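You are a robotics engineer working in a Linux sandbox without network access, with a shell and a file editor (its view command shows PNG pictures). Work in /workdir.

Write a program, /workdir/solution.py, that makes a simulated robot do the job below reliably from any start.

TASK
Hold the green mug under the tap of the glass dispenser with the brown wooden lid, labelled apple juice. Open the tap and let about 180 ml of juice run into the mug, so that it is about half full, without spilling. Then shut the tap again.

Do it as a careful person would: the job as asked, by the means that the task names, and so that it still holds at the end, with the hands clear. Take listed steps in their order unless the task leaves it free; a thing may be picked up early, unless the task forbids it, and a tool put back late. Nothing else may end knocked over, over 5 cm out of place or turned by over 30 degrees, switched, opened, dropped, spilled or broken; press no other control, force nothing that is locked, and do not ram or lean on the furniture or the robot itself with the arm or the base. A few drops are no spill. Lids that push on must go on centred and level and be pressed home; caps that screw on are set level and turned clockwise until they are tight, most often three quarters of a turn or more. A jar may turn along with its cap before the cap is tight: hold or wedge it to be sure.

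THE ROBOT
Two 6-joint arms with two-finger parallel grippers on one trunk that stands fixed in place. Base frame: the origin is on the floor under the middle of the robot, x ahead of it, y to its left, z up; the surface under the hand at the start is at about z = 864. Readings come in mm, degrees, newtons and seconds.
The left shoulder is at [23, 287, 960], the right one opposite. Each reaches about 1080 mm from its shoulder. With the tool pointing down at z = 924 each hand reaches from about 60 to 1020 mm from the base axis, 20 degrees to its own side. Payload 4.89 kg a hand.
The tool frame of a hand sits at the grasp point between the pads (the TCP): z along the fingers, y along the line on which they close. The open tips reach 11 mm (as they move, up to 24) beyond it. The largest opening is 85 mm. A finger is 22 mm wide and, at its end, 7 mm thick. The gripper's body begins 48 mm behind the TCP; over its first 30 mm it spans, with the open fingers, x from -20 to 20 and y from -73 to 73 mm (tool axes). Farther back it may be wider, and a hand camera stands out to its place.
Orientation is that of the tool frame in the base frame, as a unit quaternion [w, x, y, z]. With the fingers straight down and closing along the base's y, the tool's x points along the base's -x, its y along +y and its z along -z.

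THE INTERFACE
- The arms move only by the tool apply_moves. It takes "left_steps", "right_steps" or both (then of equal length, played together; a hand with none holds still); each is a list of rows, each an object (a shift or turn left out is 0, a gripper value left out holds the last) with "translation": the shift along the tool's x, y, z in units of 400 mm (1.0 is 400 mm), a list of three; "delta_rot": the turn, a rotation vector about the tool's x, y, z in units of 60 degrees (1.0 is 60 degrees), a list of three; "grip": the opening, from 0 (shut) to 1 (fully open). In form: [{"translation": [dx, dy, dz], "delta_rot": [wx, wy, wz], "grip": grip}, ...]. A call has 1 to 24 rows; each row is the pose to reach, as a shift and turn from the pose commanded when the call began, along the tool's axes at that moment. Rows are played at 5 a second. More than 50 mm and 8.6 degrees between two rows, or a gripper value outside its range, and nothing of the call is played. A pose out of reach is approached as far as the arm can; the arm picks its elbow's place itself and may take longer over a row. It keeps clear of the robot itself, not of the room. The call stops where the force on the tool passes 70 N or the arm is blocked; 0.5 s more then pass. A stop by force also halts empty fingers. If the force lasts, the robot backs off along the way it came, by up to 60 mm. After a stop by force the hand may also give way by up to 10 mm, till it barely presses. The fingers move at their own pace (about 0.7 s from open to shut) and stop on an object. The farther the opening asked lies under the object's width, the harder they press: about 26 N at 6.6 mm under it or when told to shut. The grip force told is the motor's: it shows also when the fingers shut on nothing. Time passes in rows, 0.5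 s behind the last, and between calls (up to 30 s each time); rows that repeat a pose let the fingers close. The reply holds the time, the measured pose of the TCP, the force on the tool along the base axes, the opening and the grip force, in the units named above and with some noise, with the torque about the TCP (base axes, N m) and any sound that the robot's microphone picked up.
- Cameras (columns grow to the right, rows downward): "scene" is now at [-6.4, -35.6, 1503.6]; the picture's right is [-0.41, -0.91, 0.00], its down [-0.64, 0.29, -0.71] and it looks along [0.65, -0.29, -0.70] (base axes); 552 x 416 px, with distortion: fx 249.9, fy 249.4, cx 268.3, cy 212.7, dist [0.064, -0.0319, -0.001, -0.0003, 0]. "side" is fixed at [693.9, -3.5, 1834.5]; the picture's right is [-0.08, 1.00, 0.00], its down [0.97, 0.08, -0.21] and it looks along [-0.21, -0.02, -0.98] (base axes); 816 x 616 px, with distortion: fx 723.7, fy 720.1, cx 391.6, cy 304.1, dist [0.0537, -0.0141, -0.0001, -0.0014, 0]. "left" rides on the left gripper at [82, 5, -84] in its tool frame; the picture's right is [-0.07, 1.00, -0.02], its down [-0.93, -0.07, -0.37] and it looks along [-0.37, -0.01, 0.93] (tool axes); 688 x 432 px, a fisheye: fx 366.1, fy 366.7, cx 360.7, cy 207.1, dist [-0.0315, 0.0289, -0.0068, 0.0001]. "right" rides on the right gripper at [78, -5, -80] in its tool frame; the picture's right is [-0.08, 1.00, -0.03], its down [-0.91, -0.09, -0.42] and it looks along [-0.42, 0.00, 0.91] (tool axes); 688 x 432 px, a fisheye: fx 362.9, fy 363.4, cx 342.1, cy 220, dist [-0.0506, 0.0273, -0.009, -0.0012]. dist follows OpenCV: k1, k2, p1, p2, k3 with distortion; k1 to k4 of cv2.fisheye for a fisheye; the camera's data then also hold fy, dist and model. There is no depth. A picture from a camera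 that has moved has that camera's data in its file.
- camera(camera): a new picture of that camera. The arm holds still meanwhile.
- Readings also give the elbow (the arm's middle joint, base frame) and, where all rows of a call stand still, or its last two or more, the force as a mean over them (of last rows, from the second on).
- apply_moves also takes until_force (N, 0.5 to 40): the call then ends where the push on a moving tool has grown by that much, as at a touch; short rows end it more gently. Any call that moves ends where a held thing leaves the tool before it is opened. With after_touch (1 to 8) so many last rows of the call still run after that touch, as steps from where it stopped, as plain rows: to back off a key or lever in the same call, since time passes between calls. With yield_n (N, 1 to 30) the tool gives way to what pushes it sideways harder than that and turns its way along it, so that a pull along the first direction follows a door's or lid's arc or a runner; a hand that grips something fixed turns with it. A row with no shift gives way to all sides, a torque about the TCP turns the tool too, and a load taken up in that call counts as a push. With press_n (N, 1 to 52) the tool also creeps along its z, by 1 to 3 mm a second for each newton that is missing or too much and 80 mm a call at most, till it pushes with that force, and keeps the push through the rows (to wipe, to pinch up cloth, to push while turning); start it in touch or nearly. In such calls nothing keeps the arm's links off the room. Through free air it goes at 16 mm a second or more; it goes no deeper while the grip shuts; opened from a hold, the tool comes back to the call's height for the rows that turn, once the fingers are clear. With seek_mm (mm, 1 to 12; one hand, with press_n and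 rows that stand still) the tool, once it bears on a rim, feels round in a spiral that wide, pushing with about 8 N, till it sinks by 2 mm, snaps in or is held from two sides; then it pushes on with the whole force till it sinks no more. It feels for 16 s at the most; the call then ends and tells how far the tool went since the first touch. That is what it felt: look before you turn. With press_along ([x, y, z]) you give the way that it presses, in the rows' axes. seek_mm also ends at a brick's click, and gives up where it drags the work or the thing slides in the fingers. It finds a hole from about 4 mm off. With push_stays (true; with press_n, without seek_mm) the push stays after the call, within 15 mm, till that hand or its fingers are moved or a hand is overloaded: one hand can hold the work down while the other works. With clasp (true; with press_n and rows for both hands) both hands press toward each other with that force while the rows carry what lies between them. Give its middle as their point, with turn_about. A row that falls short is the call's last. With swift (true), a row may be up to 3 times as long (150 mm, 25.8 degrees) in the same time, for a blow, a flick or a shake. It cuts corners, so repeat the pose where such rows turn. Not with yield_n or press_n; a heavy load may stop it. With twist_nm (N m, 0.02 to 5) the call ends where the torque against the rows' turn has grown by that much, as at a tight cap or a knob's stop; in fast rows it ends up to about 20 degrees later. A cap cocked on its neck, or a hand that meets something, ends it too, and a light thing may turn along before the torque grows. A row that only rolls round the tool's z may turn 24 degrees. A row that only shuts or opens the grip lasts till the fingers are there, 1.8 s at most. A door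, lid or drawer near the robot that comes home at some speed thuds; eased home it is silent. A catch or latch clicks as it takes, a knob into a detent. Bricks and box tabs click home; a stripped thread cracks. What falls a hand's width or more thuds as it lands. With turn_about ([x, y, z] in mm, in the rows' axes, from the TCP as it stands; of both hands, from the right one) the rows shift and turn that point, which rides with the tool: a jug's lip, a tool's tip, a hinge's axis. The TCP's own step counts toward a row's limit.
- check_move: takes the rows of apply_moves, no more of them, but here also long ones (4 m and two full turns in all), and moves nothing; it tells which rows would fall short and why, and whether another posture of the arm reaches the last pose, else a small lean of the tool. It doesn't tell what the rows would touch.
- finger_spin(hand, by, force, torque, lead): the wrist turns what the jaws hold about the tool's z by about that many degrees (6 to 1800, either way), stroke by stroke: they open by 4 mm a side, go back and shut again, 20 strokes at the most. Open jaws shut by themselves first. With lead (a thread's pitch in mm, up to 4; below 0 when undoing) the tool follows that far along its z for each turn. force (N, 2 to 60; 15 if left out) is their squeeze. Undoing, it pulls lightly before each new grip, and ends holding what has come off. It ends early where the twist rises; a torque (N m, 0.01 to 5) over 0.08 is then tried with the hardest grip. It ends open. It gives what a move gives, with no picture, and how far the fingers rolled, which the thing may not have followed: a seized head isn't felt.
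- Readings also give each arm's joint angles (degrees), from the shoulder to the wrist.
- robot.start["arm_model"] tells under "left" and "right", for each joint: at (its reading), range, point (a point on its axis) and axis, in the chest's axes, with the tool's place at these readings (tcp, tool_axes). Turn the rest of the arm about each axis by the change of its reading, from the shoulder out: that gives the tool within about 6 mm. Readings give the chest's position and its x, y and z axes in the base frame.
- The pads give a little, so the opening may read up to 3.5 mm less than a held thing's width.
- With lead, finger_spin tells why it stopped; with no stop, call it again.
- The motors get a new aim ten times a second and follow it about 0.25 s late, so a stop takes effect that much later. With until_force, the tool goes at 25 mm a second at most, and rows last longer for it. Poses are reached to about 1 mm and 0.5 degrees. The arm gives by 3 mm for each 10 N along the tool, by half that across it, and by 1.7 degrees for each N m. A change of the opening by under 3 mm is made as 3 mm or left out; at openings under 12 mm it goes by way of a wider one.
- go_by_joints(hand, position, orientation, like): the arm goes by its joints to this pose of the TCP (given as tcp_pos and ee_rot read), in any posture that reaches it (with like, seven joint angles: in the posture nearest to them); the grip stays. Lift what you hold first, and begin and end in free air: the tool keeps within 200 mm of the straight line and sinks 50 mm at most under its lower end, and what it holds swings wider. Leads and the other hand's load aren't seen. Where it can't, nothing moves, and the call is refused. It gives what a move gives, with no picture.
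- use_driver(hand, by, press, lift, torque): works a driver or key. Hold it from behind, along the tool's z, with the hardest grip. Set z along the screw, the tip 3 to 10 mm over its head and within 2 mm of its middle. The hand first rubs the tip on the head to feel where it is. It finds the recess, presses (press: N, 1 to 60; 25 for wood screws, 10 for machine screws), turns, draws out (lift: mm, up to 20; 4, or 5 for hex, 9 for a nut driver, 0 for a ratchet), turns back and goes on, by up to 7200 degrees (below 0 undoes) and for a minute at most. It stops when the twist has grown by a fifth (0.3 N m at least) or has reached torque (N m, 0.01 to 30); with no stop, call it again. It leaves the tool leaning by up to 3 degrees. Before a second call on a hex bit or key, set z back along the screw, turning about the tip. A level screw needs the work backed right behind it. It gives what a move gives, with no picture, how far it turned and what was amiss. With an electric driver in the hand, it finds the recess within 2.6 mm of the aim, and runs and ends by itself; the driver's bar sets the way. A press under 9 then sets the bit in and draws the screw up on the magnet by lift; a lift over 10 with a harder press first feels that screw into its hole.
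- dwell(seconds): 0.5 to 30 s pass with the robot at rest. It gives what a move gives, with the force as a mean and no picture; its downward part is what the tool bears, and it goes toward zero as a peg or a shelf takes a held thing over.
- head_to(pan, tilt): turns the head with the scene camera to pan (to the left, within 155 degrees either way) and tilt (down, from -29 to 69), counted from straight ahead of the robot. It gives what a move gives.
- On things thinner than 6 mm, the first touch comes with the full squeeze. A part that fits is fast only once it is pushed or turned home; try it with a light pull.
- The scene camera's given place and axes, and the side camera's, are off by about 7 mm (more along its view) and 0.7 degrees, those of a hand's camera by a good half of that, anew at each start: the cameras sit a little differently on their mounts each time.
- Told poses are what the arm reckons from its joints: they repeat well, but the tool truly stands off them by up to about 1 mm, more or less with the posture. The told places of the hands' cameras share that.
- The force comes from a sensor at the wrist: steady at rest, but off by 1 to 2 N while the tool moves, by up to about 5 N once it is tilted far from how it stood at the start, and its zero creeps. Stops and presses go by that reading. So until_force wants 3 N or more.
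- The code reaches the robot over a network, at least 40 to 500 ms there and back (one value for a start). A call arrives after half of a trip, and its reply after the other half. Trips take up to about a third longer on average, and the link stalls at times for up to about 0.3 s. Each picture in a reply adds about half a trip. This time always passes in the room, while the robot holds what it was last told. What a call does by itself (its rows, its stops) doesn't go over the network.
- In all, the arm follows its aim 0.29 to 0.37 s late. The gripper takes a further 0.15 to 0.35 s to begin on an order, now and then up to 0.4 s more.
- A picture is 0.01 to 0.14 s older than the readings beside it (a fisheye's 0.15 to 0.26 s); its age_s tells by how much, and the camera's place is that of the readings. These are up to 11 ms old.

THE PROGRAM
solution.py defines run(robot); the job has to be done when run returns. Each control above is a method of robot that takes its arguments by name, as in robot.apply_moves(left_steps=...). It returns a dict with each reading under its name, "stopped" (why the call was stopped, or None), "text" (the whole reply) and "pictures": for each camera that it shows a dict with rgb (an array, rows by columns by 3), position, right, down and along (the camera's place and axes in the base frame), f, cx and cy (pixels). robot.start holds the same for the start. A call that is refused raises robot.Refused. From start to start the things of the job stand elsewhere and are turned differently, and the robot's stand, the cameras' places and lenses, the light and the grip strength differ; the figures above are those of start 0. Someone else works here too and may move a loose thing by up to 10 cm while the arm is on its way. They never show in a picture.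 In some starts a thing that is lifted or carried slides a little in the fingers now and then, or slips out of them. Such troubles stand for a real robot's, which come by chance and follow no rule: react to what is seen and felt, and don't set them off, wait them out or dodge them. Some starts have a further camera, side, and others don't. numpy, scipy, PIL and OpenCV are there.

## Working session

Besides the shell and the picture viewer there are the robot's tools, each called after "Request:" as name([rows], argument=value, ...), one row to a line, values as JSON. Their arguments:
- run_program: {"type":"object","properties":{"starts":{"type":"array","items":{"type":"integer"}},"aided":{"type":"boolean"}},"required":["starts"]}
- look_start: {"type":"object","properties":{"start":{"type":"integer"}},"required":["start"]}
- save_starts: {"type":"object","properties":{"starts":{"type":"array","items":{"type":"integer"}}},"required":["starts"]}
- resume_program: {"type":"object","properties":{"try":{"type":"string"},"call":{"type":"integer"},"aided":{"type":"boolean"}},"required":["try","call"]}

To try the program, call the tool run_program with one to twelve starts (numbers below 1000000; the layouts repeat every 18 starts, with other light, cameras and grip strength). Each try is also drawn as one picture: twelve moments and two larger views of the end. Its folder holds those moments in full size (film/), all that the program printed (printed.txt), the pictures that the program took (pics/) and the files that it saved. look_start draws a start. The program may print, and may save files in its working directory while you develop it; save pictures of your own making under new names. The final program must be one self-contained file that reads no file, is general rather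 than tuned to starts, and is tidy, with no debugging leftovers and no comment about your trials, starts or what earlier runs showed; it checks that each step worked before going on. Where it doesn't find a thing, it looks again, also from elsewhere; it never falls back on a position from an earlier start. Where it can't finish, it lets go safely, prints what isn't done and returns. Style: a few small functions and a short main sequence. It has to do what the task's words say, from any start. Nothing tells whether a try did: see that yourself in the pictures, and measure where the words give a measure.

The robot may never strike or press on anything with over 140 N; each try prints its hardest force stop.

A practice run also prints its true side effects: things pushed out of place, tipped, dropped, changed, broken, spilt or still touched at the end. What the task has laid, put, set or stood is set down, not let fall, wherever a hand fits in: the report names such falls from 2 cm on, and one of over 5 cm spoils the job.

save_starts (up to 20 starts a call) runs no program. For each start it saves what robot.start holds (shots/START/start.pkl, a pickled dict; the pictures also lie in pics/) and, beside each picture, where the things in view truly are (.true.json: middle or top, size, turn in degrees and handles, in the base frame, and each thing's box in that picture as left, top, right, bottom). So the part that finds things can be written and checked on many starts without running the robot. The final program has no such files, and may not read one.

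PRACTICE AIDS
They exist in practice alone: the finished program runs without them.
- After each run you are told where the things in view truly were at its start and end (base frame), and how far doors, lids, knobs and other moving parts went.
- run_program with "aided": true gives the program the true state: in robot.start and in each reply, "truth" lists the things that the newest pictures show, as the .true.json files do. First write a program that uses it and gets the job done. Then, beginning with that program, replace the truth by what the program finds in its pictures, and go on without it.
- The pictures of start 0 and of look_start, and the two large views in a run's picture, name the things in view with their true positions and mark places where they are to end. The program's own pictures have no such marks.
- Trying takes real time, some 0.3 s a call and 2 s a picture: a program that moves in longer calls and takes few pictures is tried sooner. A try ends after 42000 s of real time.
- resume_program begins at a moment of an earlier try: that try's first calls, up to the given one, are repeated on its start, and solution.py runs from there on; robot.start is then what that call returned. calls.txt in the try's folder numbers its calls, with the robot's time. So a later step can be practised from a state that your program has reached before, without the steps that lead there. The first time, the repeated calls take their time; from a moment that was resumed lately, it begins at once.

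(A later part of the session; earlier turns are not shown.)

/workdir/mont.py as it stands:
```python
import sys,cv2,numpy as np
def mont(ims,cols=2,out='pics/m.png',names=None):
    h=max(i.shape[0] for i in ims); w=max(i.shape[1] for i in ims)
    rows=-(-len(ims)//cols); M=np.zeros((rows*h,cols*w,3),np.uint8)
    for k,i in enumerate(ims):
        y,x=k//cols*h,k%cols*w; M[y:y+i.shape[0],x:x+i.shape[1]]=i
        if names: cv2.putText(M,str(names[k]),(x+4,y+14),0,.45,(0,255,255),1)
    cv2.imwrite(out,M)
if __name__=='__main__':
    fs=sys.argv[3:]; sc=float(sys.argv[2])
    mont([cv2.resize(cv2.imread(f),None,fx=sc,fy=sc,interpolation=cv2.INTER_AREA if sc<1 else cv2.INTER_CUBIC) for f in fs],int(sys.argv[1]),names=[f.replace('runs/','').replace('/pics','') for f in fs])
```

```bash
cd /workdir && cat dev.py && cat rep.py && cat show.py && ls
```

```text
# ======== development harness
import builtins, pickle
np.set_printoptions(suppress=True, linewidth=200, precision=1)
def log(*a):
    with open('log.txt', 'a') as f: builtins.print(*a, file=f)
_fit, _run, _fits = fit, run, []
def fit(outline, views, guess, spread):
    x, m = _fit(outline, views, guess, spread)
    name = getattr(outline, 'func', outline).__name__[:-8]
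    if name not in ('glass', 'edge') and (m > .4 or name not in ('mug', 'dispenser') or len(views) > 1):
        log(f'  fit{len(_fits)}', name, x, f'{m:.2f}', [round(float(match(outline, [v], x)[0]), 2) for v in views] if len(views) > 1 else '')
        v = views[-1]
        _fits.append((name, v.picture['_n'], [v.pixels(e[0]).reshape(-1, 2) for e in outline(np.array(x)[None, None], v.eye)], x, m, v.eye.copy()))
    return x, m
class Spy:
    def __init__(s, r): s.r, s.start, s.Refused, s.n = r, r.start, r.Refused, 0
    def __getattr__(s, k):
        def call(**kw):
            s.n += 1
            r = getattr(s.r, k)(**kw)
            if k == 'apply_moves':
                h = 'left' if 'left_steps' in kw else 'right'
                log(s.n, r['clock'], h[0].upper(), len(kw[h + '_steps']), kw.get('until_force', ''), r[h + '_tcp_pos'], 'F', r[h + '_contact_force'], 'w', r[h + '_gripper_width'], r[h + '_grasp_force'], r['stopped'] or '', r.get('sound', ''))
            elif k == 'dwell':
                log(s.n, r['clock'], 'dwell', r['left_mean force'], r['right_mean force'])
            elif k == 'camera':
                for p in r['pictures'].values(): p['_n'] = s.n
                log(s.n, 'camera', kw['camera'])
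            T = {t['name']: t for t in r.get('truth', [])}
            if k == 'camera' and 'mug' in T:
                m = T['mug']; log('   TRUE mug', np.array(m['centre']) - Rotation.from_euler('z', m['yaw'], degrees=True).apply([13, -4, 0]) + [0, 0, 45], (m['yaw'] - 35 + 180) % 360 - 180, m['tilt'])
            if 'juice dispenser tap' in T and (k == 'camera' or T['juice dispenser tap']['now'] != getattr(s, 'now', 0)):
                t = T['juice dispenser tap']; y = (bearing(np.array(t['axis'])) + 270) % 360 - 180; s.__dict__['now'] = t['now']
                log('   TRUE tap', np.array([*(t['pivot'] + 105 * heading(y)), y]), t['now'])
            return r
        return 0 if k == 'now' else call
_ps = plan_stance
def plan_stance(*a):
    r = _ps(*a); log('  stance', r); return r
_pg = plan_grasp
def plan_grasp(*a):
    r = _pg(*a); log('  grasp yaw', round(bearing(r.axes[:, 2]))); return r
def run(robot):
    try: _run(Spy(robot))
    finally: pickle.dump(_fits, open('fits.pkl', 'wb'))
def _wrap(name):
    f = getattr(Job, name)
    def g(self, *a, **k):
        r = f(self, *a, **k); log('== ' + name, r if not isinstance(r, Pose) else '', f'amount {self.amount:.0f} flow {self.flow:.1f} placed {self.placed}'); return r
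    setattr(Job, name, g)
for _n in ('fetch_mug', 'look_at_tap', 'let_run'): _wrap(_n)
import sys,glob,re,numpy as np
for d in sorted(sum((glob.glob(f'runs/{a}*') for a in sys.argv[1:]),[]),key=lambda d:(d[:8],int(d.split('start')[1]))):
    t=open(d+'/log.txt').read(); s=int(d.split('start')[1]); o=[]
    for l in t.split('\n'):
        w=l.split()
        if 'stance' in l: st=l[9:].replace(' ','')
        elif 'grasp yaw' in l: o.append('g'+w[-1])
        elif '== fetch' in l: o.append('F'+w[2][0])
        elif '== let_run' in l: o.append(f'run{w[4]}@{w[6]}')
        elif '== look' in l: o.append(f'[{float(w[2]):.1f}d {w[4]}ml {w[-1][0]} r{q["rim"]} j{q["juice"]} s{q["stand"]}]')
        elif 'stopped' in l and 'changed by as much' not in l: o.append('STOP:'+l[l.index('stopped'):][:90])
        m=re.match(r'  fit\d+ (\w+) \[.*?\] (\S+)',l)
        if m: q=dict(globals().get('q',{}),**{m[1]:m[2][1:]})
    print(s,f'L{s%18}',st,*o)
import sys,glob,pickle,cv2,numpy as np
from mont import mont
def picfile(d,n):
    ns=[int(l.split()[0]) for l in open(d+'/log.txt') if ' camera ' in l]
    return [f for f in sorted(glob.glob(d+'/pics/*.png')) if '/000_' not in f][ns.index(n)]
def overlay(d,n,fits,sc=1,gam=.7):
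    im=cv2.imread(picfile(d,n)); im=cv2.resize((255*(im/255.)**gam).astype(np.uint8),None,fx=sc,fy=sc,interpolation=cv2.INTER_CUBIC if sc>1 else cv2.INTER_AREA)
    for f in fits:
        if f[1]==n:
            for p in f[2]: cv2.polylines(im,[np.round(((p+.5)*sc-.5)*16).astype(np.int32)],False,(255,0,255) if f[0] in('juice','handle','lever') else (0,255,255),1,cv2.LINE_AA,4)
    return im
if __name__=='__main__':
    cols,sc,kind=int(sys.argv[1]),float(sys.argv[2]),sys.argv[3]; ims=[];names=[]
    for d in sys.argv[4:]:
        F=pickle.load(open(d+'/fits.pkl','rb')); k,_,i=kind.partition(':')
        ns=sorted({f[1] for f in F if k in('all',f[0])})
        for n in (ns if not i else ns[int(i):][:1]): ims.append(overlay(d,n,F,sc)); names.append(f'{d[5:]} {n}')
    mont(ims,cols,names=names)
dbg.py
dev.py
e1.py
e2.py
e3.py
e4.py
e5.py
e6.py
lay.py
layouts.pkl
lib0.py
main.py
mont.py
p_vision.py
pics
rep.py
runs
s2.py
shots
show.py
solution.py
start0
summ.py
t1.py
t2.py
t3.py
t4.py
t5.py
t6.py
t7.py
t8.py
t9.py
top.py
vis.py
```

```bash
cd /workdir && cat main.py dev.py > solution.py && python3 -c "import solution"
```

```text
(no output)
```

Request:
run_program(starts=[1,3,4,6,7,11,15,16], aided=true)

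```text
start 1: the program ran to its end; ended at 116 s after 62 calls; force stops 0; side effects: none; picture: runs/013_start1/film.png
truly, at the start (base frame, mm): mug middle [546.0, -29.0, 897.0], turned 12.0 degrees; filter upper tank middle [700.0, 198.0, 1182.0], turned -148.0 degrees; juice dispenser tap middle [640.0, -49.0, 1059.0], turned to 0.0 degrees (shut 0.0, open 60.0); water filter tap middle [641.0, 291.0, 1059.0], turned to 0.0 degrees (shut 0.0, open 60.0); juice glass middle [474.0, 155.0, 901.0], turned 148.0 degrees; juice dispenser lid middle [745.0, -61.0, 1223.0], turned -97.0 degrees; juice glass middle [461.0, 250.0, 901.0], turned 178.0 degrees; water filter middle [685.0, 222.0, 991.0], turned -148.0 degrees
truly, at the end (base frame, mm): mug middle [621.0, -51.0, 897.0], turned 41.0 degrees; water filter tap middle [641.0, 291.0, 1059.0], turned to 0.0 degrees (shut 0.0, open 60.0); filter upper tank middle [700.0, 198.0, 1182.0], turned -148.0 degrees; granola dispenser lid middle [766.0, -420.0, 1353.0], turned -94.0 degrees; granola dispenser crank middle [691.0, -414.0, 1045.0], turned to 0.0 degrees (shut 0.0, open 360.0); water jug middle [503.0, 418.0, 937.0], turned -144.0 degrees; juice glass middle [461.0, 250.0, 901.0], turned 178.0 degrees; water filter middle [685.0, 222.0, 991.0], turned -148.0 degrees
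truly, parts that move: juice dispenser tap turns from 0 (shut) to 60 (open) degrees: 0 at the start, 0 to 24.9 on the way, 0 at the end; water filter tap turns from 0 (shut) to 60 (open) degrees: 0 at the start, 0 to 0 on the way, 0 at the end; granola dispenser crank turns from 0 (shut) to 360 (open) degrees: 0 at the start, 0 to 0 on the way, 0 at the end; maple syrup pump slides from 0 (shut) to 13 (open) mm: -0 at the start, -0 to -0 on the way, -0 at the end; buffet top drawer slides from 0 (shut) to 380 (open) mm: 0 at the start, 0 to 0 on the way, 0 at the end
Done: about 180 ml.

start 3: the program ran to its end; ended at 131 s after 68 calls; force stops 0; side effects: none; picture: runs/013_start3/film.png
truly, at the start (base frame, mm): mug middle [661.0, 62.0, 898.0], turned -135.0 degrees; juice glass middle [653.0, 168.0, 902.0], turned -144.0 degrees; mini cherry jam middle [635.0, -170.0, 876.0], turned -35.0 degrees; juice glass middle [669.0, 263.0, 902.0], turned -160.0 degrees
truly, at the end (base frame, mm): mug middle [840.0, 182.0, 898.0], turned 176.0 degrees
truly, parts that move: water filter tap turns from 0 (shut) to 60 (open) degrees: 0 at the start, 0 to 0 on the way, 0 at the end; juice dispenser tap turns from 0 (shut) to 60 (open) degrees: 0 at the start, 0 to 23.8 on the way, -0 at the end; maple syrup pump slides from 0 (shut) to 13 (open) mm: -0 at the start, -0 to -0 on the way, -0 at the end; granola dispenser crank turns from 0 (shut) to 360 (open) degrees: 0 at the start, 0 to 0 on the way, 0 at the end; buffet top drawer slides from 0 (shut) to 380 (open) mm: 0 at the start, 0 to 0 on the way, 0 at the end
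Done: about 193 ml.

start 4: the program ran to its end; ended at 126 s after 65 calls; force stops 0; side effects: none; picture: runs/013_start4/film.png
truly, at the start (base frame, mm): mug middle [619.0, -255.0, 898.0], turned 13.0 degrees; mini cherry jam middle [631.0, -498.0, 878.0], turned -48.0 degrees; mini cherry jam middle [677.0, -477.0, 878.0], turned -48.0 degrees; mini apricot jam middle [660.0, -563.0, 878.0], turned -65.0 degrees; mini apricot jam middle [706.0, -543.0, 878.0], turned -83.0 degrees; mini honey middle [687.0, -627.0, 878.0], turned -41.0 degrees; water jug middle [647.0, 150.0, 938.0], turned -134.0 degrees
truly, at the end (base frame, mm): mug middle [839.0, -203.0, 898.0], turned 51.0 degrees
truly, parts that move: water filter tap turns from 0 (shut) to 60 (open) degrees: 0 at the start, 0 to 0 on the way, 0 at the end; juice dispenser tap turns from 0 (shut) to 60 (open) degrees: 0 at the start, 0 to 23.9 on the way, 0.1 at the end; maple syrup pump slides from 0 (shut) to 13 (open) mm: -0 at the start, -0 to -0 on the way, -0 at the end; granola dispenser crank turns from 0 (shut) to 360 (open) degrees: 0 at the start, 0 to 0 on the way, 0 at the end; buffet top drawer slides from 0 (shut) to 380 (open) mm: 75 at the start, 75 to 75 on the way, 75 at the end
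Done: about 182 ml.

start 6: the program ran to its end; ended at 126 s after 68 calls; force stops 0; side effects: none; picture: runs/013_start6/film.png
truly, at the start (base frame, mm): mug middle [798.0, 185.0, 912.0], turned 97.0 degrees; juice glass middle [684.0, 232.0, 916.0], turned 177.0 degrees; juice glass middle [696.0, 351.0, 916.0], turned 179.0 degrees
truly, at the end (base frame, mm): mug middle [892.0, 23.0, 912.0], turned 50.0 degrees
truly, parts that move: juice dispenser tap turns from 0 (shut) to 60 (open) degrees: 0 at the start, 0 to 23.1 on the way, 0 at the end; granola dispenser crank turns from 0 (shut) to 360 (open) degrees: 0 at the start, 0 to 0 on the way, 0 at the end; maple syrup pump slides from 0 (shut) to 13 (open) mm: -0 at the start, -0 to -0 on the way, -0 at the end; water filter tap turns from 0 (shut) to 60 (open) degrees: 0 at the start, 0 to 0 on the way, 0 at the end; buffet top drawer slides from 0 (shut) to 380 (open) mm: 74.2 at the start, 74.2 to 74.2 on the way, 74.2 at the end
Done: about 180 ml.

start 7: the program ran to its end; ended at 126 s after 63 calls; force stops 0; side effects: none; picture: runs/013_start7/film.png
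truly, at the start (base frame, mm): mug middle [392.0, -83.0, 905.0], turned -112.0 degrees; filter upper tank middle [590.0, 297.0, 1189.0], turned -119.0 degrees; juice dispenser tap middle [595.0, 91.0, 1066.0], turned to 0.0 degrees (shut 0.0, open 60.0); water filter tap middle [494.0, 350.0, 1066.0], turned to 0.0 degrees (shut 0.0, open 60.0); juice dispenser lid middle [671.0, 19.0, 1231.0], turned -133.0 degrees; water filter middle [566.0, 310.0, 998.0], turned -119.0 degrees; juice dispenser middle [652.0, 37.0, 1038.0], turned -133.0 degrees; granola dispenser crank middle [698.0, -313.0, 1052.0], turned to 0.0 degrees (shut 0.0, open 360.0); juice glass middle [352.0, 172.0, 909.0], turned 127.0 degrees; mini cherry jam middle [432.0, -246.0, 885.0], turned -15.0 degrees; juice glass middle [371.0, 69.0, 909.0], turned -177.0 degrees; mini apricot jam middle [492.0, -285.0, 885.0], turned -50.0 degrees; mini cherry jam middle [404.0, -288.0, 885.0], turned -16.0 degrees; granola dispenser lid middle [773.0, -305.0, 1360.0], turned -83.0 degrees; mini apricot jam middle [464.0, -327.0, 885.0], turned -32.0 degrees; mini honey middle [550.0, -323.0, 885.0], turned -46.0 degrees
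truly, at the end (base frame, mm): mug middle [563.0, 82.0, 905.0], turned -93.0 degrees; filter upper tank middle [590.0, 297.0, 1189.0], turned -119.0 degrees; water filter tap middle [494.0, 350.0, 1066.0], turned to 0.0 degrees (shut 0.0, open 60.0); water filter middle [566.0, 310.0, 998.0], turned -119.0 degrees; granola dispenser lid middle [773.0, -305.0, 1360.0], turned -83.0 degrees; juice dispenser tap middle [595.0, 88.0, 1066.0], turned to 0.2 degrees (shut 0.0, open 60.0); granola dispenser crank middle [698.0, -313.0, 1052.0], turned to 0.0 degrees (shut 0.0, open 360.0); water jug middle [355.0, 467.0, 944.0], turned -133.0 degrees; juice dispenser lid middle [671.0, 18.0, 1231.0], turned -130.0 degrees; mini cherry jam middle [404.0, -288.0, 885.0], turned -16.0 degrees; mini apricot jam middle [464.0, -327.0, 885.0], turned -32.0 degrees; mini cherry jam middle [432.0, -246.0, 885.0], turned -15.0 degrees; juice glass middle [352.0, 172.0, 909.0], turned 127.0 degrees; mini apricot jam middle [492.0, -285.0, 885.0], turned -50.0 degrees
truly, parts that move: juice dispenser tap turns from 0 (shut) to 60 (open) degrees: 0 at the start, 0 to 26.2 on the way, 0.2 at the end; water filter tap turns from 0 (shut) to 60 (open) degrees: 0 at the start, 0 to 0 on the way, 0 at the end; granola dispenser crank turns from 0 (shut) to 360 (open) degrees: 0 at the start, 0 to 0 on the way, 0 at the end; maple syrup pump slides from 0 (shut) to 13 (open) mm: -0 at the start, -0 to -0 on the way, -0 at the end; buffet top drawer slides from 0 (shut) to 380 (open) mm: -0 at the start, -0 to -0 on the way, -0 at the end
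Done: about 180 ml.

start 11: the program ran to its end; ended at 193 s after 96 calls; force stops 0; side effects: none; picture: runs/013_start11/film.png
truly, at the start (base frame, mm): mug middle [867.0, 123.0, 904.0], turned 131.0 degrees; mini honey middle [591.0, -287.0, 884.0], turned -132.0 degrees; mini plum jam middle [526.0, -317.0, 884.0], turned -156.0 degrees; mini apricot jam middle [654.0, -262.0, 884.0], turned -156.0 degrees; mini honey middle [610.0, -336.0, 884.0], turned -170.0 degrees; mini plum jam middle [546.0, -365.0, 884.0], turned -143.0 degrees; mini apricot jam middle [673.0, -308.0, 884.0], turned -174.0 degrees; jam tray middle [637.0, -309.0, 868.0], turned -157.0 degrees; mini cherry jam middle [720.0, -233.0, 884.0], turned -139.0 degrees; mini cherry jam middle [740.0, -280.0, 884.0], turned -139.0 degrees; granola dispenser crank middle [800.0, -437.0, 1052.0], turned to 0.0 degrees (shut 0.0, open 360.0); juice dispenser tap middle [935.0, -151.0, 1065.0], turned to 0.0 degrees (shut 0.0, open 60.0)
truly, at the end (base frame, mm): mug middle [904.0, -119.0, 904.0], turned 138.0 degrees
truly, parts that move: granola dispenser crank turns from 0 (shut) to 360 (open) degrees: 0 at the start, 0 to 0 on the way, 0 at the end; juice dispenser tap turns from 0 (shut) to 60 (open) degrees: 0 at the start, 0 to 25.4 on the way, 0 at the end; maple syrup pump slides from 0 (shut) to 13 (open) mm: -0 at the start, -0 to -0 on the way, -0 at the end; water filter tap turns from 0 (shut) to 60 (open) degrees: 0 at the start, 0 to 0 on the way, 0 at the end; buffet top drawer slides from 0 (shut) to 380 (open) mm: 0 at the start, 0 to 0 on the way, 0 at the end
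Done: about 180 ml.

start 15: the program ran to its end; ended at 128 s after 69 calls; force stops 0; side effects: none; picture: runs/013_start15/film.png
truly, at the start (base frame, mm): mug middle [432.0, 151.0, 907.0], turned 6.0 degrees; juice dispenser lid middle [650.0, 304.0, 1233.0], turned -28.0 degrees; mini apricot jam middle [390.0, -63.0, 887.0], turned -67.0 degrees; mini cherry jam middle [363.0, 4.0, 887.0], turned -51.0 degrees; mini apricot jam middle [437.0, -45.0, 887.0], turned -85.0 degrees; granola dispenser crank middle [658.0, -76.0, 1055.0], turned to 0.0 degrees (shut 0.0, open 360.0); mini cherry jam middle [410.0, 22.0, 887.0], turned -50.0 degrees; mini honey middle [414.0, -127.0, 887.0], turned -43.0 degrees; mini honey middle [463.0, -109.0, 887.0], turned -81.0 degrees; jam tray middle [437.0, -81.0, 871.0], turned -68.0 degrees; mini plum jam middle [443.0, -192.0, 887.0], turned -67.0 degrees; juice dispenser tap middle [601.0, 211.0, 1069.0], turned to 0.0 degrees (shut 0.0, open 60.0); mini plum jam middle [491.0, -173.0, 887.0], turned -55.0 degrees; juice dispenser middle [638.0, 280.0, 1041.0], turned -28.0 degrees; water filter tap middle [510.0, 570.0, 1069.0], turned to 0.0 degrees (shut 0.0, open 60.0); granola dispenser lid middle [734.0, -71.0, 1363.0], turned -87.0 degrees
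truly, at the end (base frame, mm): mug middle [591.0, 187.0, 907.0], turned 17.0 degrees; juice dispenser lid middle [651.0, 302.0, 1233.0], turned -26.0 degrees; juice dispenser tap middle [602.0, 212.0, 1069.0], turned to 0.0 degrees (shut 0.0, open 60.0); corn flakes dispenser lid middle [748.0, -321.0, 1363.0], turned -87.0 degrees; juice dispenser middle [639.0, 281.0, 1041.0], turned -28.0 degrees; water filter tap middle [510.0, 570.0, 1069.0], turned to 0.0 degrees (shut 0.0, open 60.0); corn flakes dispenser crank middle [673.0, -325.0, 1055.0], turned to 0.0 degrees (shut 0.0, open 360.0); filter upper tank middle [617.0, 595.0, 1192.0], turned -77.0 degrees; juice glass middle [403.0, 369.0, 911.0], turned 151.0 degrees; granola dispenser lid middle [734.0, -71.0, 1363.0], turned -87.0 degrees; cereal bowl middle [452.0, -389.0, 892.0], turned -177.0 degrees; juice glass middle [398.0, 480.0, 911.0], turned -168.0 degrees
truly, parts that move: granola dispenser crank turns from 0 (shut) to 360 (open) degrees: 0 at the start, 0 to 0 on the way, 0 at the end; juice dispenser tap turns from 0 (shut) to 60 (open) degrees: 0 at the start, 0 to 24.7 on the way, 0 at the end; water filter tap turns from 0 (shut) to 60 (open) degrees: 0 at the start, 0 to 0 on the way, 0 at the end; corn flakes dispenser crank turns from 0 (shut) to 360 (open) degrees: 0 at the start, 0 to 0 on the way, 0 at the end; maple syrup pump slides from 0 (shut) to 13 (open) mm: -0 at the start, -0 to -0 on the way, -0 at the end
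Done: about 180 ml.

start 16: the program ran to its end; ended at 136 s after 68 calls; force stops 0; side effects: none; picture: runs/013_start16/film.png
truly, at the start (base frame, mm): mug middle [908.0, -24.0, 899.0], turned -141.0 degrees; water jug middle [586.0, 363.0, 938.0], turned -99.0 degrees; juice glass middle [689.0, 146.0, 903.0], turned -168.0 degrees
truly, at the end (base frame, mm): mug middle [984.0, 178.0, 899.0], turned -125.0 degrees; water jug middle [586.0, 363.0, 938.0], turned -99.0 degrees
truly, parts that move: juice dispenser tap turns from 0 (shut) to 60 (open) degrees: 0 at the start, 0 to 28.1 on the way, 0 at the end; water filter tap turns from 0 (shut) to 60 (open) degrees: 0 at the start, 0 to 0 on the way, 0 at the end; maple syrup pump slides from 0 (shut) to 13 (open) mm: -0 at the start, -0 to -0 on the way, -0 at the end; granola dispenser crank turns from 0 (shut) to 360 (open) degrees: 0 at the start, 0 to 0 on the way, 0 at the end; buffet top drawer slides from 0 (shut) to 380 (open) mm: 0 at the start, 0 to 0 on the way, 0 at the end
Done: about 187 ml.
```

```bash
cd /workdir && python3 rep.py 013; cat runs/013_start7/log.txt | cut -c1-170 | tail -62
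```

```text
1 L1 ((-1,40,18),(1,0,60)) g4 FT [0.3d 0ml T r.49 j.30 s.56] run180@8.1 [0.7d 180ml T r.49 j.35 s.56]
3 L3 ((-1,40,18),(1,0,60)) g40 FT [1.0d 0ml T r.48 j.49 s.58] run180@6.7 [1.1d 193ml T r.46 j.59 s.58]
4 L4 ((-1,60,18),(1,10,50)) g-15 FT [-0.4d 0ml T r.65 j.45 s.57] run180@7.3 [0.2d 182ml T r.64 j.72 s.57]
6 L6 ((1,-40,18),(-1,0,60)) g40 FT [-0.7d 0ml T r.46 j.59 s.59] run180@6.8 [-0.4d 180ml T r.46 j.47 s.60]
7 L7 ((-1,60,18),(1,20,55)) g-3 FT [0.1d 0ml T r.42 j.50 s.59] run180@7.7 [0.7d 180ml F r.39 j.43 s.60]
11 L11 ((1,-40,18),(-1,0,60)) g-65 FF g-72 FF g-80 FT [0.2d 0ml T r.49 j.52 s.57] run180@8.1 [0.3d 180ml T r.51 j.47 s.58]
15 L15 ((1,-40,18),(-1,0,60)) g110 g13 FT [-1.6d 0ml T r.47 j.67 s.60] run180@8.3 [-1.9d 180ml T r.45 j.52 s.58]
16 L16 ((1,50,10),(1,30,40)) g26 FT [-0.1d 0ml T r.82 j.50 s.59] run110@8.0 [0.1d 115ml T r.82 j.82 s.60] run180@8.3 [-0.2d 187ml T r.83 j.85 s.61]
27 60.7 R 16 6 [567.2, 94.5, 943.3] F [-0.2, -0.7, -3.2] w 80.8 83.0  
28 62.5 dwell [0.09, -0.88, 0.12] [-0.27, -0.76, -3.33]
== fetch_mug True amount 0 flow 8.0 placed False
29 66.0 L 13  [552.8, 108.1, 1139.2] F [0.1, -1.2, 0.8] w 85.3 0.0  
30 67.2 dwell [-0.39, -1.42, 0.93] [-0.08, -0.58, -3.03]
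31 camera left
   TRUE mug [567.7  93.8 970. ] -128.0 2
   TRUE tap [ 671.8   19.4 1043.   -43. ] 0.0
  fit15 finger [-3.8  0.1  1.8] 0.73 [0.81, 0.58, 0.76, 0.78]
  fit16 stand [ 671.    20.  1042.9  -42.2] 0.59 
  fit17 rim [572.9  90.9 964.4] 0.42 
  fit18 juice [73.9] 0.50 
  fit19 lever [0.1] 0.93 
== look_at_tap 0.06623984269677918 amount 0 flow 8.0 placed True
32 70.3 L 3  [566.7, 100.6, 1115.0] F [0.0, -1.7, 0.5] w 42.0 0.1  
33 72.9 L 4 5 [587.6, 92.1, 1082.3] F [-0.6, -1.3, 0.4] w 42.0 0.1  
34 75.0 L 2  [587.6, 92.3, 1082.3] F [0.0, 0.3, 0.3] w 19.5 84.6  
   TRUE tap [ 671.3   19.  1043.   -42.6] 0.1
35 76.7 L 4  [575.9, 103.2, 1075.8] F [-0.3, -1.1, 0.7] w 19.5 84.5  
   TRUE tap [ 671.3   18.  1043.   -42.6] 25.6
36 78.0 dwell [-1.01, -1.82, 0.57] [0.09, -0.56, -2.9]
37 79.2 dwell [-1.06, -1.8, 0.67] [0.09, -0.54, -2.98]
38 80.5 dwell [-1.02, -1.66, 0.69] [0.11, -0.54, -3.05]
39 81.7 dwell [-1.23, -1.66, 0.61] [0.12, -0.54, -3.16]
40 83.0 dwell [-1.14, -1.81, 0.63] [0.1, -0.52, -3.25]
   TRUE tap [ 671.3   19.  1043.   -42.6] 25.9
41 84.3 dwell [-1.14, -1.87, 0.48] [0.11, -0.5, -3.37]
   TRUE tap [ 671.3   19.  1043.   -42.6] 26.1
42 85.5 dwell [-0.91, -2.0, 0.64] [0.09, -0.48, -3.47]
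43 86.8 dwell [-1.12, -1.88, 0.62] [0.09, -0.47, -3.55]
44 88.1 dwell [-1.07, -1.75, 0.63] [0.09, -0.48, -3.63]
45 89.3 dwell [-1.18, -1.78, 0.68] [0.09, -0.49, -3.74]
46 90.6 dwell [-1.26, -1.77, 0.83] [0.09, -0.5, -3.84]
   TRUE tap [ 671.3   19.  1044.   -42.6] 26.2
47 91.9 dwell [-1.35, -1.93, 0.84] [0.11, -0.5, -3.94]
48 93.2 dwell [-1.37, -1.93, 0.86] [0.08, -0.49, -4.05]
49 94.5 dwell [-1.25, -1.7, 0.94] [0.07, -0.54, -4.14]
50 95.8 dwell [-1.3, -1.85, 0.96] [0.08, -0.51, -4.24]
51 97.0 dwell [-1.22, -1.71, 0.95] [0.08, -0.5, -4.33]
52 98.3 dwell [-1.28, -1.78, 0.96] [0.09, -0.49, -4.45]
== let_run None amount 180 flow 7.7 placed True
53 101.3 L 7  [589.8, 90.7, 1083.2] F [-3.8, 3.0, 3.3] w 19.5 84.7  
   TRUE tap [ 672.8   18.5 1043.   -42.2] -0.0
54 103.8 L 2  [589.9, 90.6, 1083.2] F [-0.7, -1.2, 0.4] w 42.4 0.0  
   TRUE tap [ 672.8   17.5 1043.   -42.2] 0.2
55 105.6 L 4  [550.9, 106.9, 1139.7] F [0.7, -1.9, -0.1] w 42.4 0.0  
56 107.5 L 2  [551.1, 106.7, 1139.6] F [0.8, -2.1, -0.2] w 85.3 0.1  
57 108.8 dwell [0.82, -2.06, -0.09] [0.23, -0.48, -4.6]
58 camera left
   TRUE mug [567.7  93.8 969. ] -128.0 2
   TRUE tap [ 672.8   17.5 1043.   -42.2] 0.2
  fit20 finger [-3.9  0.1  1.8] 0.72 [0.58, 0.76, 0.78, 0.78]
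  fit21 stand [ 672.5   18.3 1042.9  -41.7] 0.60 
  fit22 rim [572.4  90.  964.4] 0.39 
  fit23 juice [39.8] 0.43 
  fit24 lever [0.7] 0.93 
== look_at_tap 0.6624305950875264 amount 180 flow 7.7 placed False
59 113.2 L 13  [378.5, 319.1, 1319.6] F [0.7, -1.9, 0.6] w 85.3 0.0  
60 117.4 R 16 5 [567.2, 94.9, 924.1] F [0.9, 0.1, -2.1] w 80.8 83.9 stopped in row 16 (right hand): the force on the tool changed by as much as was asked; the commanded p
61 119.0 R 2  [567.2, 94.9, 924.1] F [0.5, -0.4, 0.3] w 85.3 0.1  
62 121.3 R 7  [512.2, 77.7, 979.6] F [0.4, -0.2, 0.1] w 85.3 0.1  
63 126.1 R 19  [378.1, -320.7, 1318.4] F [0.1, -0.1, 0.3] w 85.3 0.1  
```

View /workdir/runs/013_start16/film.png

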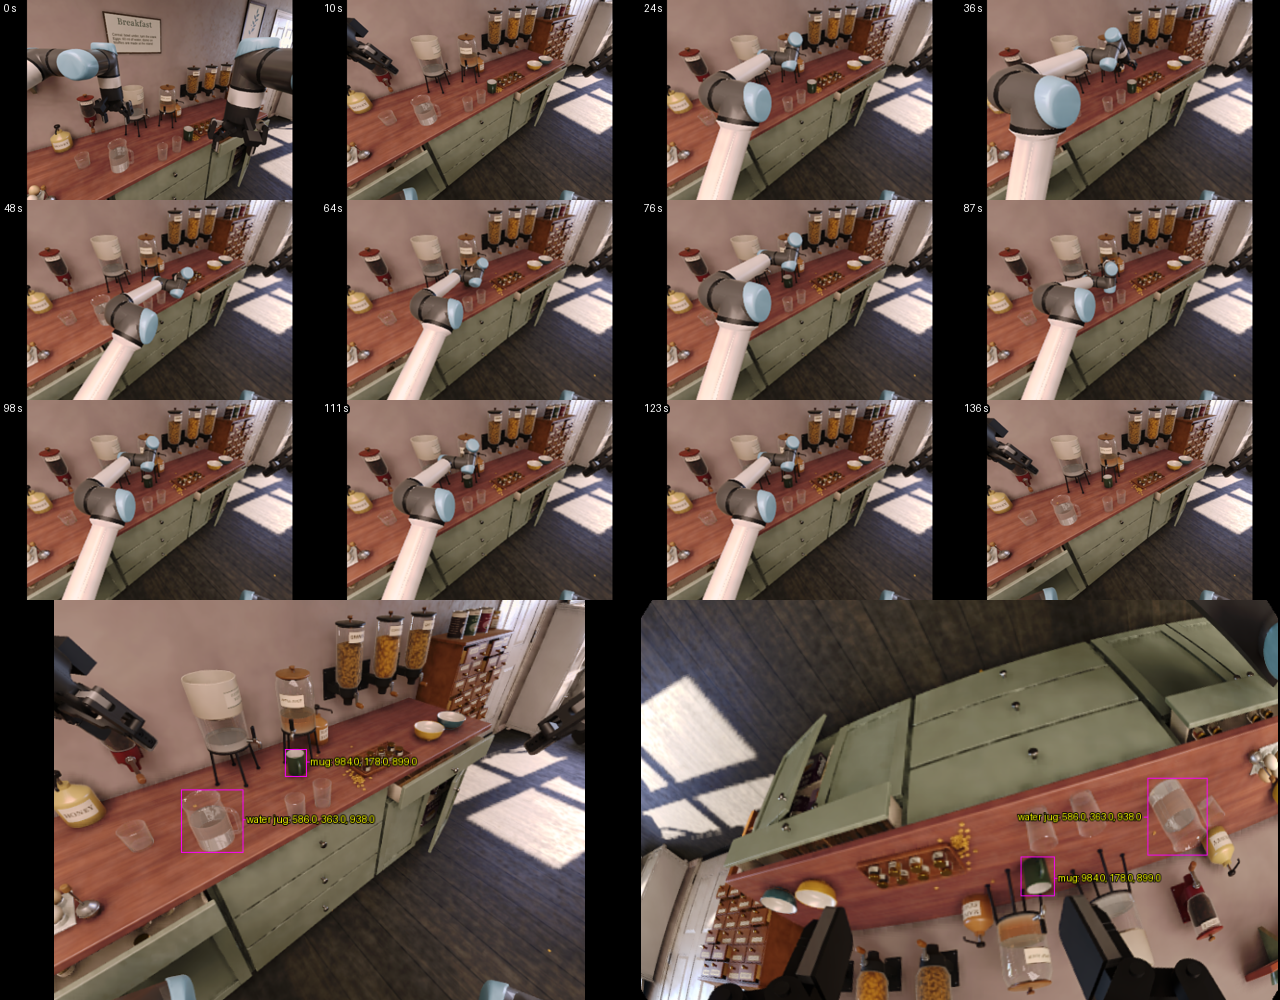

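```bash
cd /workdir && cat runs/013_start7/log.txt | cut -c1-170 | head -58 | grep -v finger; echo; cat runs/013_start11/log.txt | cut -c1-200 | grep -v -e finger -e 'TRUE tap' | sed -n 18,110p; python3 show.py 3 0.65 juice:-1 runs/013_start{1,3,4,6,7,11,15,16}
```

```text
1 2.7 L 9  [380.4, 319.2, 1320.5] F [-0.5, -1.3, 0.0] w 85.3 0.1  
2 4.0 dwell [-0.59, -1.39, -0.04] [-0.44, -0.67, -0.11]
3 camera left
   TRUE mug [400.6 -72.4 950. ] -147.0 0
   TRUE tap [ 671.8   19.4 1043.   -43. ] 0.0
4 7.3 R 9  [380.2, -320.0, 1320.1] F [0.0, -0.3, -0.3] w 85.3 0.0  
5 8.6 dwell [-0.58, -1.81, -0.3] [0.19, -0.14, -0.42]
6 camera right
   TRUE mug [400.6 -72.4 950. ] -147.0 0
   TRUE tap [ 671.8   19.4 1043.   -43. ] 0.0
8 camera scene
   TRUE mug [400.6 -72.4 950. ] -147.0 0
   TRUE tap [ 671.8   19.4 1043.   -43. ] 0.0
  fit2 mug [394.2 -73.6 942.2] 0.75 
  fit3 mug [828.3 669.4 935.2] 0.46 
  fit4 dispenser [ 662.6   19.4 1034.8  -41.6] 0.71 
  stance ((-1, 60, 18), (1, 20, 55))
9 17.8 L 9  [419.1, 153.5, 1131.0] F [0.3, -1.8, 0.6] w 85.3 0.1  
10 19.1 dwell [0.37, -1.72, 0.62] [0.13, -0.19, -0.6]
11 camera left
   TRUE mug [400.6 -72.4 950. ] -147.0 0
   TRUE tap [ 671.8   19.4 1043.   -43. ] 0.0
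  fit6 stand [ 675.3   15.9 1041.5  -43.8] 0.68 
12 22.2 L 6  [557.8, 106.6, 1138.3] F [1.0, -1.0, 0.3] w 85.3 0.1  
13 23.4 dwell [0.4, -1.28, 0.22] [0.08, -0.17, -0.36]
14 camera left
   TRUE mug [400.6 -72.4 950. ] -147.0 0
   TRUE tap [ 671.8   19.4 1043.   -43. ] 0.0
  fit8 stand [ 672.1   18.2 1042.9  -43. ] 0.66 [0.67, 0.65]
15 28.1 L 13  [379.6, 318.8, 1321.2] F [0.2, -1.3, 0.3] w 85.3 0.1  
  stance ((-1, 60, 18), (1, 20, 55))
16 31.4 R 11  [395.6, -70.1, 1133.1] F [0.4, -1.0, 0.5] w 85.3 0.0  
17 32.6 dwell [-0.1, -1.48, -0.09] [0.17, -1.15, 0.26]
18 camera right
   TRUE mug [400.6 -72.4 950. ] -147.0 0
   TRUE tap [ 671.8   19.4 1043.   -43. ] 0.0
  fit10 mug [401.  -73.  950.2] 0.63 
  fit11 handle [-148.1] 0.81 
  grasp yaw -3
19 36.6 R 8  [343.9, -70.5, 985.7] F [-0.8, -1.0, 0.6] w 85.3 0.0  
20 37.9 dwell [0.01, -0.93, -0.01] [-0.63, -1.38, 0.48]
21 camera right
   TRUE mug [400.6 -72.4 950. ] -147.0 0
   TRUE tap [ 671.8   19.4 1043.   -43. ] 0.0
  fit13 mug [401.  -73.4 950.8] 0.56 [0.63, 0.49]
  fit14 handle [-147.4] 0.71 [0.77, 0.65]
22 42.8 R 8 5 [401.0, -73.8, 929.5] F [-0.6, -0.9, 0.0] w 85.3 0.1  
23 44.5 dwell [-0.03, -0.9, -0.04] [-0.51, -0.91, -0.03]
24 47.0 R 2  [401.5, -73.9, 928.9] F [-0.5, -1.4, 0.1] w 80.8 83.2  
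25 48.5 R 3  [401.1, -73.9, 944.1] F [0.0, -1.0, -3.3] w 80.8 83.1  
26 50.3 dwell [-0.06, -0.93, -0.03] [-0.21, -1.09, -3.23]
27 60.7 R 16 6 [567.2, 94.5, 943.3] F [-0.2, -0.7, -3.2] w 80.8 83.0  

   TRUE mug [872.5 110.6 949. ] 96.0 0
  fit6 stand [1036.1 -180.8 1041.3  -16. ] 0.65 
12 20.0 R 5  [895.9, -141.7, 1143.1] F [-0.3, 0.1, 0.8] w 85.2 0.1  
13 21.1 dwell [1.01, -2.35, 0.87] [-0.08, -0.13, 0.63]
14 camera right
   TRUE mug [872.5 110.6 949. ] 96.0 0
  fit8 stand [1033.9 -183.3 1041.9  -18.2] 0.61 [0.63, 0.6]
15 26.7 R 20  [378.8, -319.8, 1317.1] F [0.8, 0.7, -0.6] w 85.2 0.1  
  stance ((1, -40, 18), (-1, 0, 60))
16 31.4 L 19  [844.9, 117.3, 1128.6] F [0.5, -1.7, 1.2] w 85.2 0.1  
17 32.6 dwell [0.17, -2.26, -0.02] [0.49, 1.01, -0.5]
18 camera left
   TRUE mug [872.5 110.6 949. ] 96.0 0
  fit10 mug [871.5 111.2 949.3] 0.60 
  fit11 handle [94.5] 0.76 
  grasp yaw -65
19 35.8 L 7  [847.1, 163.7, 983.8] F [0.7, -2.1, 0.9] w 85.2 0.0  
20 36.9 dwell [0.62, -1.77, 0.65] [0.52, 0.98, -0.42]
21 camera left
   TRUE mug [872.5 110.6 949. ] 96.0 0
  fit13 mug [872.7 110.9 949.7] 0.59 [0.57, 0.62]
  fit14 handle [95.6] 0.61 [0.75, 0.47]
22 41.5 L 9 5 [872.1, 110.6, 928.4] F [0.9, -1.0, 0.9] w 85.2 0.1  
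23 43.1 dwell [0.73, -1.32, 0.75] [0.51, 0.97, -0.45]
24 45.4 L 2  [872.1, 110.8, 928.8] F [0.7, -1.0, 1.0] w 80.8 57.2  
25 46.7 L 3  [872.6, 110.5, 944.0] F [0.3, -1.7, -2.3] w 80.8 57.2  
26 48.4 dwell [0.36, -1.54, -2.12] [0.53, 0.97, -0.45]
27 52.2 L 21 6 [838.2, 48.7, 944.8] F [-0.2, -1.8, 1.9] w 80.0 57.5 stopped in row 6 (left hand): the force on the tool changed by as much as was asked; the commanded pose now lies on the row's line, 
== fetch_mug False amount 0 flow 8.0 placed False
28 53.4 L 16 5 [838.3, 48.9, 944.8] F [0.5, -1.6, 0.5] w 80.0 57.6 stopped in row 3 (left hand): the force on the tool changed by as much as was asked; the commanded pose now lies on the row's line, a
29 54.7 L 2  [838.3, 48.9, 944.8] F [0.5, -1.9, 1.0] w 85.2 0.1  
30 56.8 L 7  [813.0, 100.3, 999.6] F [1.0, -2.6, 0.4] w 85.2 0.0  
31 61.6 L 20  [379.3, 318.1, 1319.5] F [0.6, -2.1, 0.5] w 85.2 0.1  
32 66.3 L 18  [796.2, 67.7, 1150.7] F [0.5, -1.7, 1.0] w 85.2 0.0  
33 67.4 dwell [0.41, -1.94, 0.04] [0.17, 0.88, -0.65]
34 camera left
   TRUE mug [840.2  45.1 949. ] 90.0 0
  fit16 mug [839.1  45.9 949.1] 0.63 
  fit17 handle [88.1] 0.79 
  grasp yaw -72
35 71.0 L 7  [821.7, 101.1, 984.0] F [-0.1, -1.5, 0.3] w 85.2 0.0  
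36 72.1 dwell [0.27, -1.18, 0.95] [0.12, 1.02, -0.6]
37 camera left
   TRUE mug [840.2  45.1 949. ] 90.0 0
  fit19 mug [839.3  45.9 949.8] 0.61 [0.63, 0.59]
  fit20 handle [88.1] 0.61 [0.79, 0.44]
38 76.7 L 8 5 [839.6, 44.7, 928.9] F [0.0, -0.9, 0.6] w 85.2 0.0  
39 78.3 dwell [0.26, -1.08, 0.28] [0.19, 0.98, -0.71]
40 80.4 L 2  [839.6, 45.0, 929.3] F [0.4, -2.1, 0.9] w 80.8 57.0  
41 81.7 L 3  [839.8, 45.7, 943.4] F [0.0, -1.0, -1.9] w 80.8 58.0  
42 83.4 dwell [0.0, -1.14, -1.88] [0.22, 0.94, -0.71]
43 85.7 L 18 6 [823.8, 17.5, 944.7] F [0.0, -2.3, 0.9] w 80.5 57.0 stopped in row 3 (left hand): the force on the tool changed by as much as was asked; the commanded pose now lies on the row's line, a
== fetch_mug False amount 0 flow 8.0 placed False
44 87.0 L 16 5 [823.7, 17.6, 944.7] F [-0.3, -1.6, 1.6] w 80.5 56.9 stopped in row 3 (left hand): the force on the tool changed by as much as was asked; the commanded pose now lies on the row's line, 
45 88.3 L 2  [823.7, 17.6, 944.6] F [-0.1, -1.4, 0.6] w 85.2 0.1  
46 90.4 L 7  [804.1, 71.4, 1000.2] F [0.4, -1.3, 0.0] w 85.2 0.0  
47 95.2 L 20  [380.1, 318.6, 1321.0] F [1.1, -2.1, 0.1] w 85.2 0.0  
48 100.5 L 18  [783.1, 38.9, 1152.3] F [0.8, -1.4, 0.0] w 85.2 0.0  
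49 101.8 dwell [0.94, -1.75, -0.02] [0.32, 0.87, -0.43]
50 camera left
   TRUE mug [825.1  14.6 949. ] 81.0 0
  fit22 mug [824.5  15.4 947.7] 0.63 
  fit23 handle [80.5] 0.74 
  grasp yaw -80
51 105.4 L 8  [813.2, 72.2, 982.7] F [0.2, -0.8, 0.6] w 85.2 0.1  
52 106.5 dwell [0.19, -0.85, 0.28] [0.39, 0.87, -0.64]
53 camera left
   TRUE mug [825.1  14.6 949. ] 81.0 0
  fit25 mug [824.4  15.8 949.3] 0.60 [0.61, 0.6]
  fit26 handle [80.1] 0.60 [0.73, 0.47]
54 111.8 L 8 5 [825.5, 15.8, 927.3] F [0.3, -1.1, 0.8] w 85.2 0.1  
55 113.4 dwell [0.23, -1.07, 0.58] [0.4, 0.83, -0.62]
56 115.7 L 2  [824.6, 16.0, 927.7] F [-0.1, -0.8, 0.1] w 80.8 57.8  
57 117.0 L 3  [825.1, 15.7, 942.3] F [0.8, -0.5, -2.2] w 80.8 57.9  
58 118.7 dwell [0.35, -0.71, -2.41] [0.39, 0.84, -0.61]
59 126.8 L 13 6 [910.3, -130.3, 940.9] F [0.6, -1.4, -1.6] w 80.8 57.2  
60 128.4 dwell [0.64, -1.75, -1.45] [0.38, 0.75, -0.48]
== fetch_mug True amount 0 flow 8.0 placed False
61 134.1 R 20  [895.7, -138.6, 1143.3] F [0.2, 0.1, 0.7] w 85.2 0.0  
62 135.2 dwell [1.04, -2.7, -1.69] [0.35, 0.06, 0.79]
63 camera right
   TRUE mug [ 911.  -130.7  962. ] 103.0 0
  fit28 stand [1033.9 -179.7 1042.4  -16.2] 0.57 
  fit29 rim [ 910.5 -130.   963.4] 0.49 
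  fit30 juice [74.9] 0.52 
  fit31 lever [0.2] 0.95 
== look_at_tap 0.22138162233091507 amount 0 flow 8.0 placed True
64 138.8 R 3  [908.9, -142.4, 1116.5] F [0.3, 0.2, 1.3] w 41.5 0.0  
65 141.1 R 4 5 [928.9, -147.6, 1082.0] F [0.0, -0.1, 1.3] w 41.5 0.0  
66 142.8 R 2  [928.8, -148.4, 1081.9] F [-1.0, -1.8, 1.6] w 18.0 45.7  
67 144.3 R 4  [912.8, -143.2, 1074.9] F [2.2, 1.0, 1.2] w 18.0 45.8  
68 145.4 dwell [0.47, -2.12, -2.07] [1.69, 1.18, 1.32]
69 146.5 dwell [0.47, -2.13, -2.13] [1.18, 1.38, 1.33]
```

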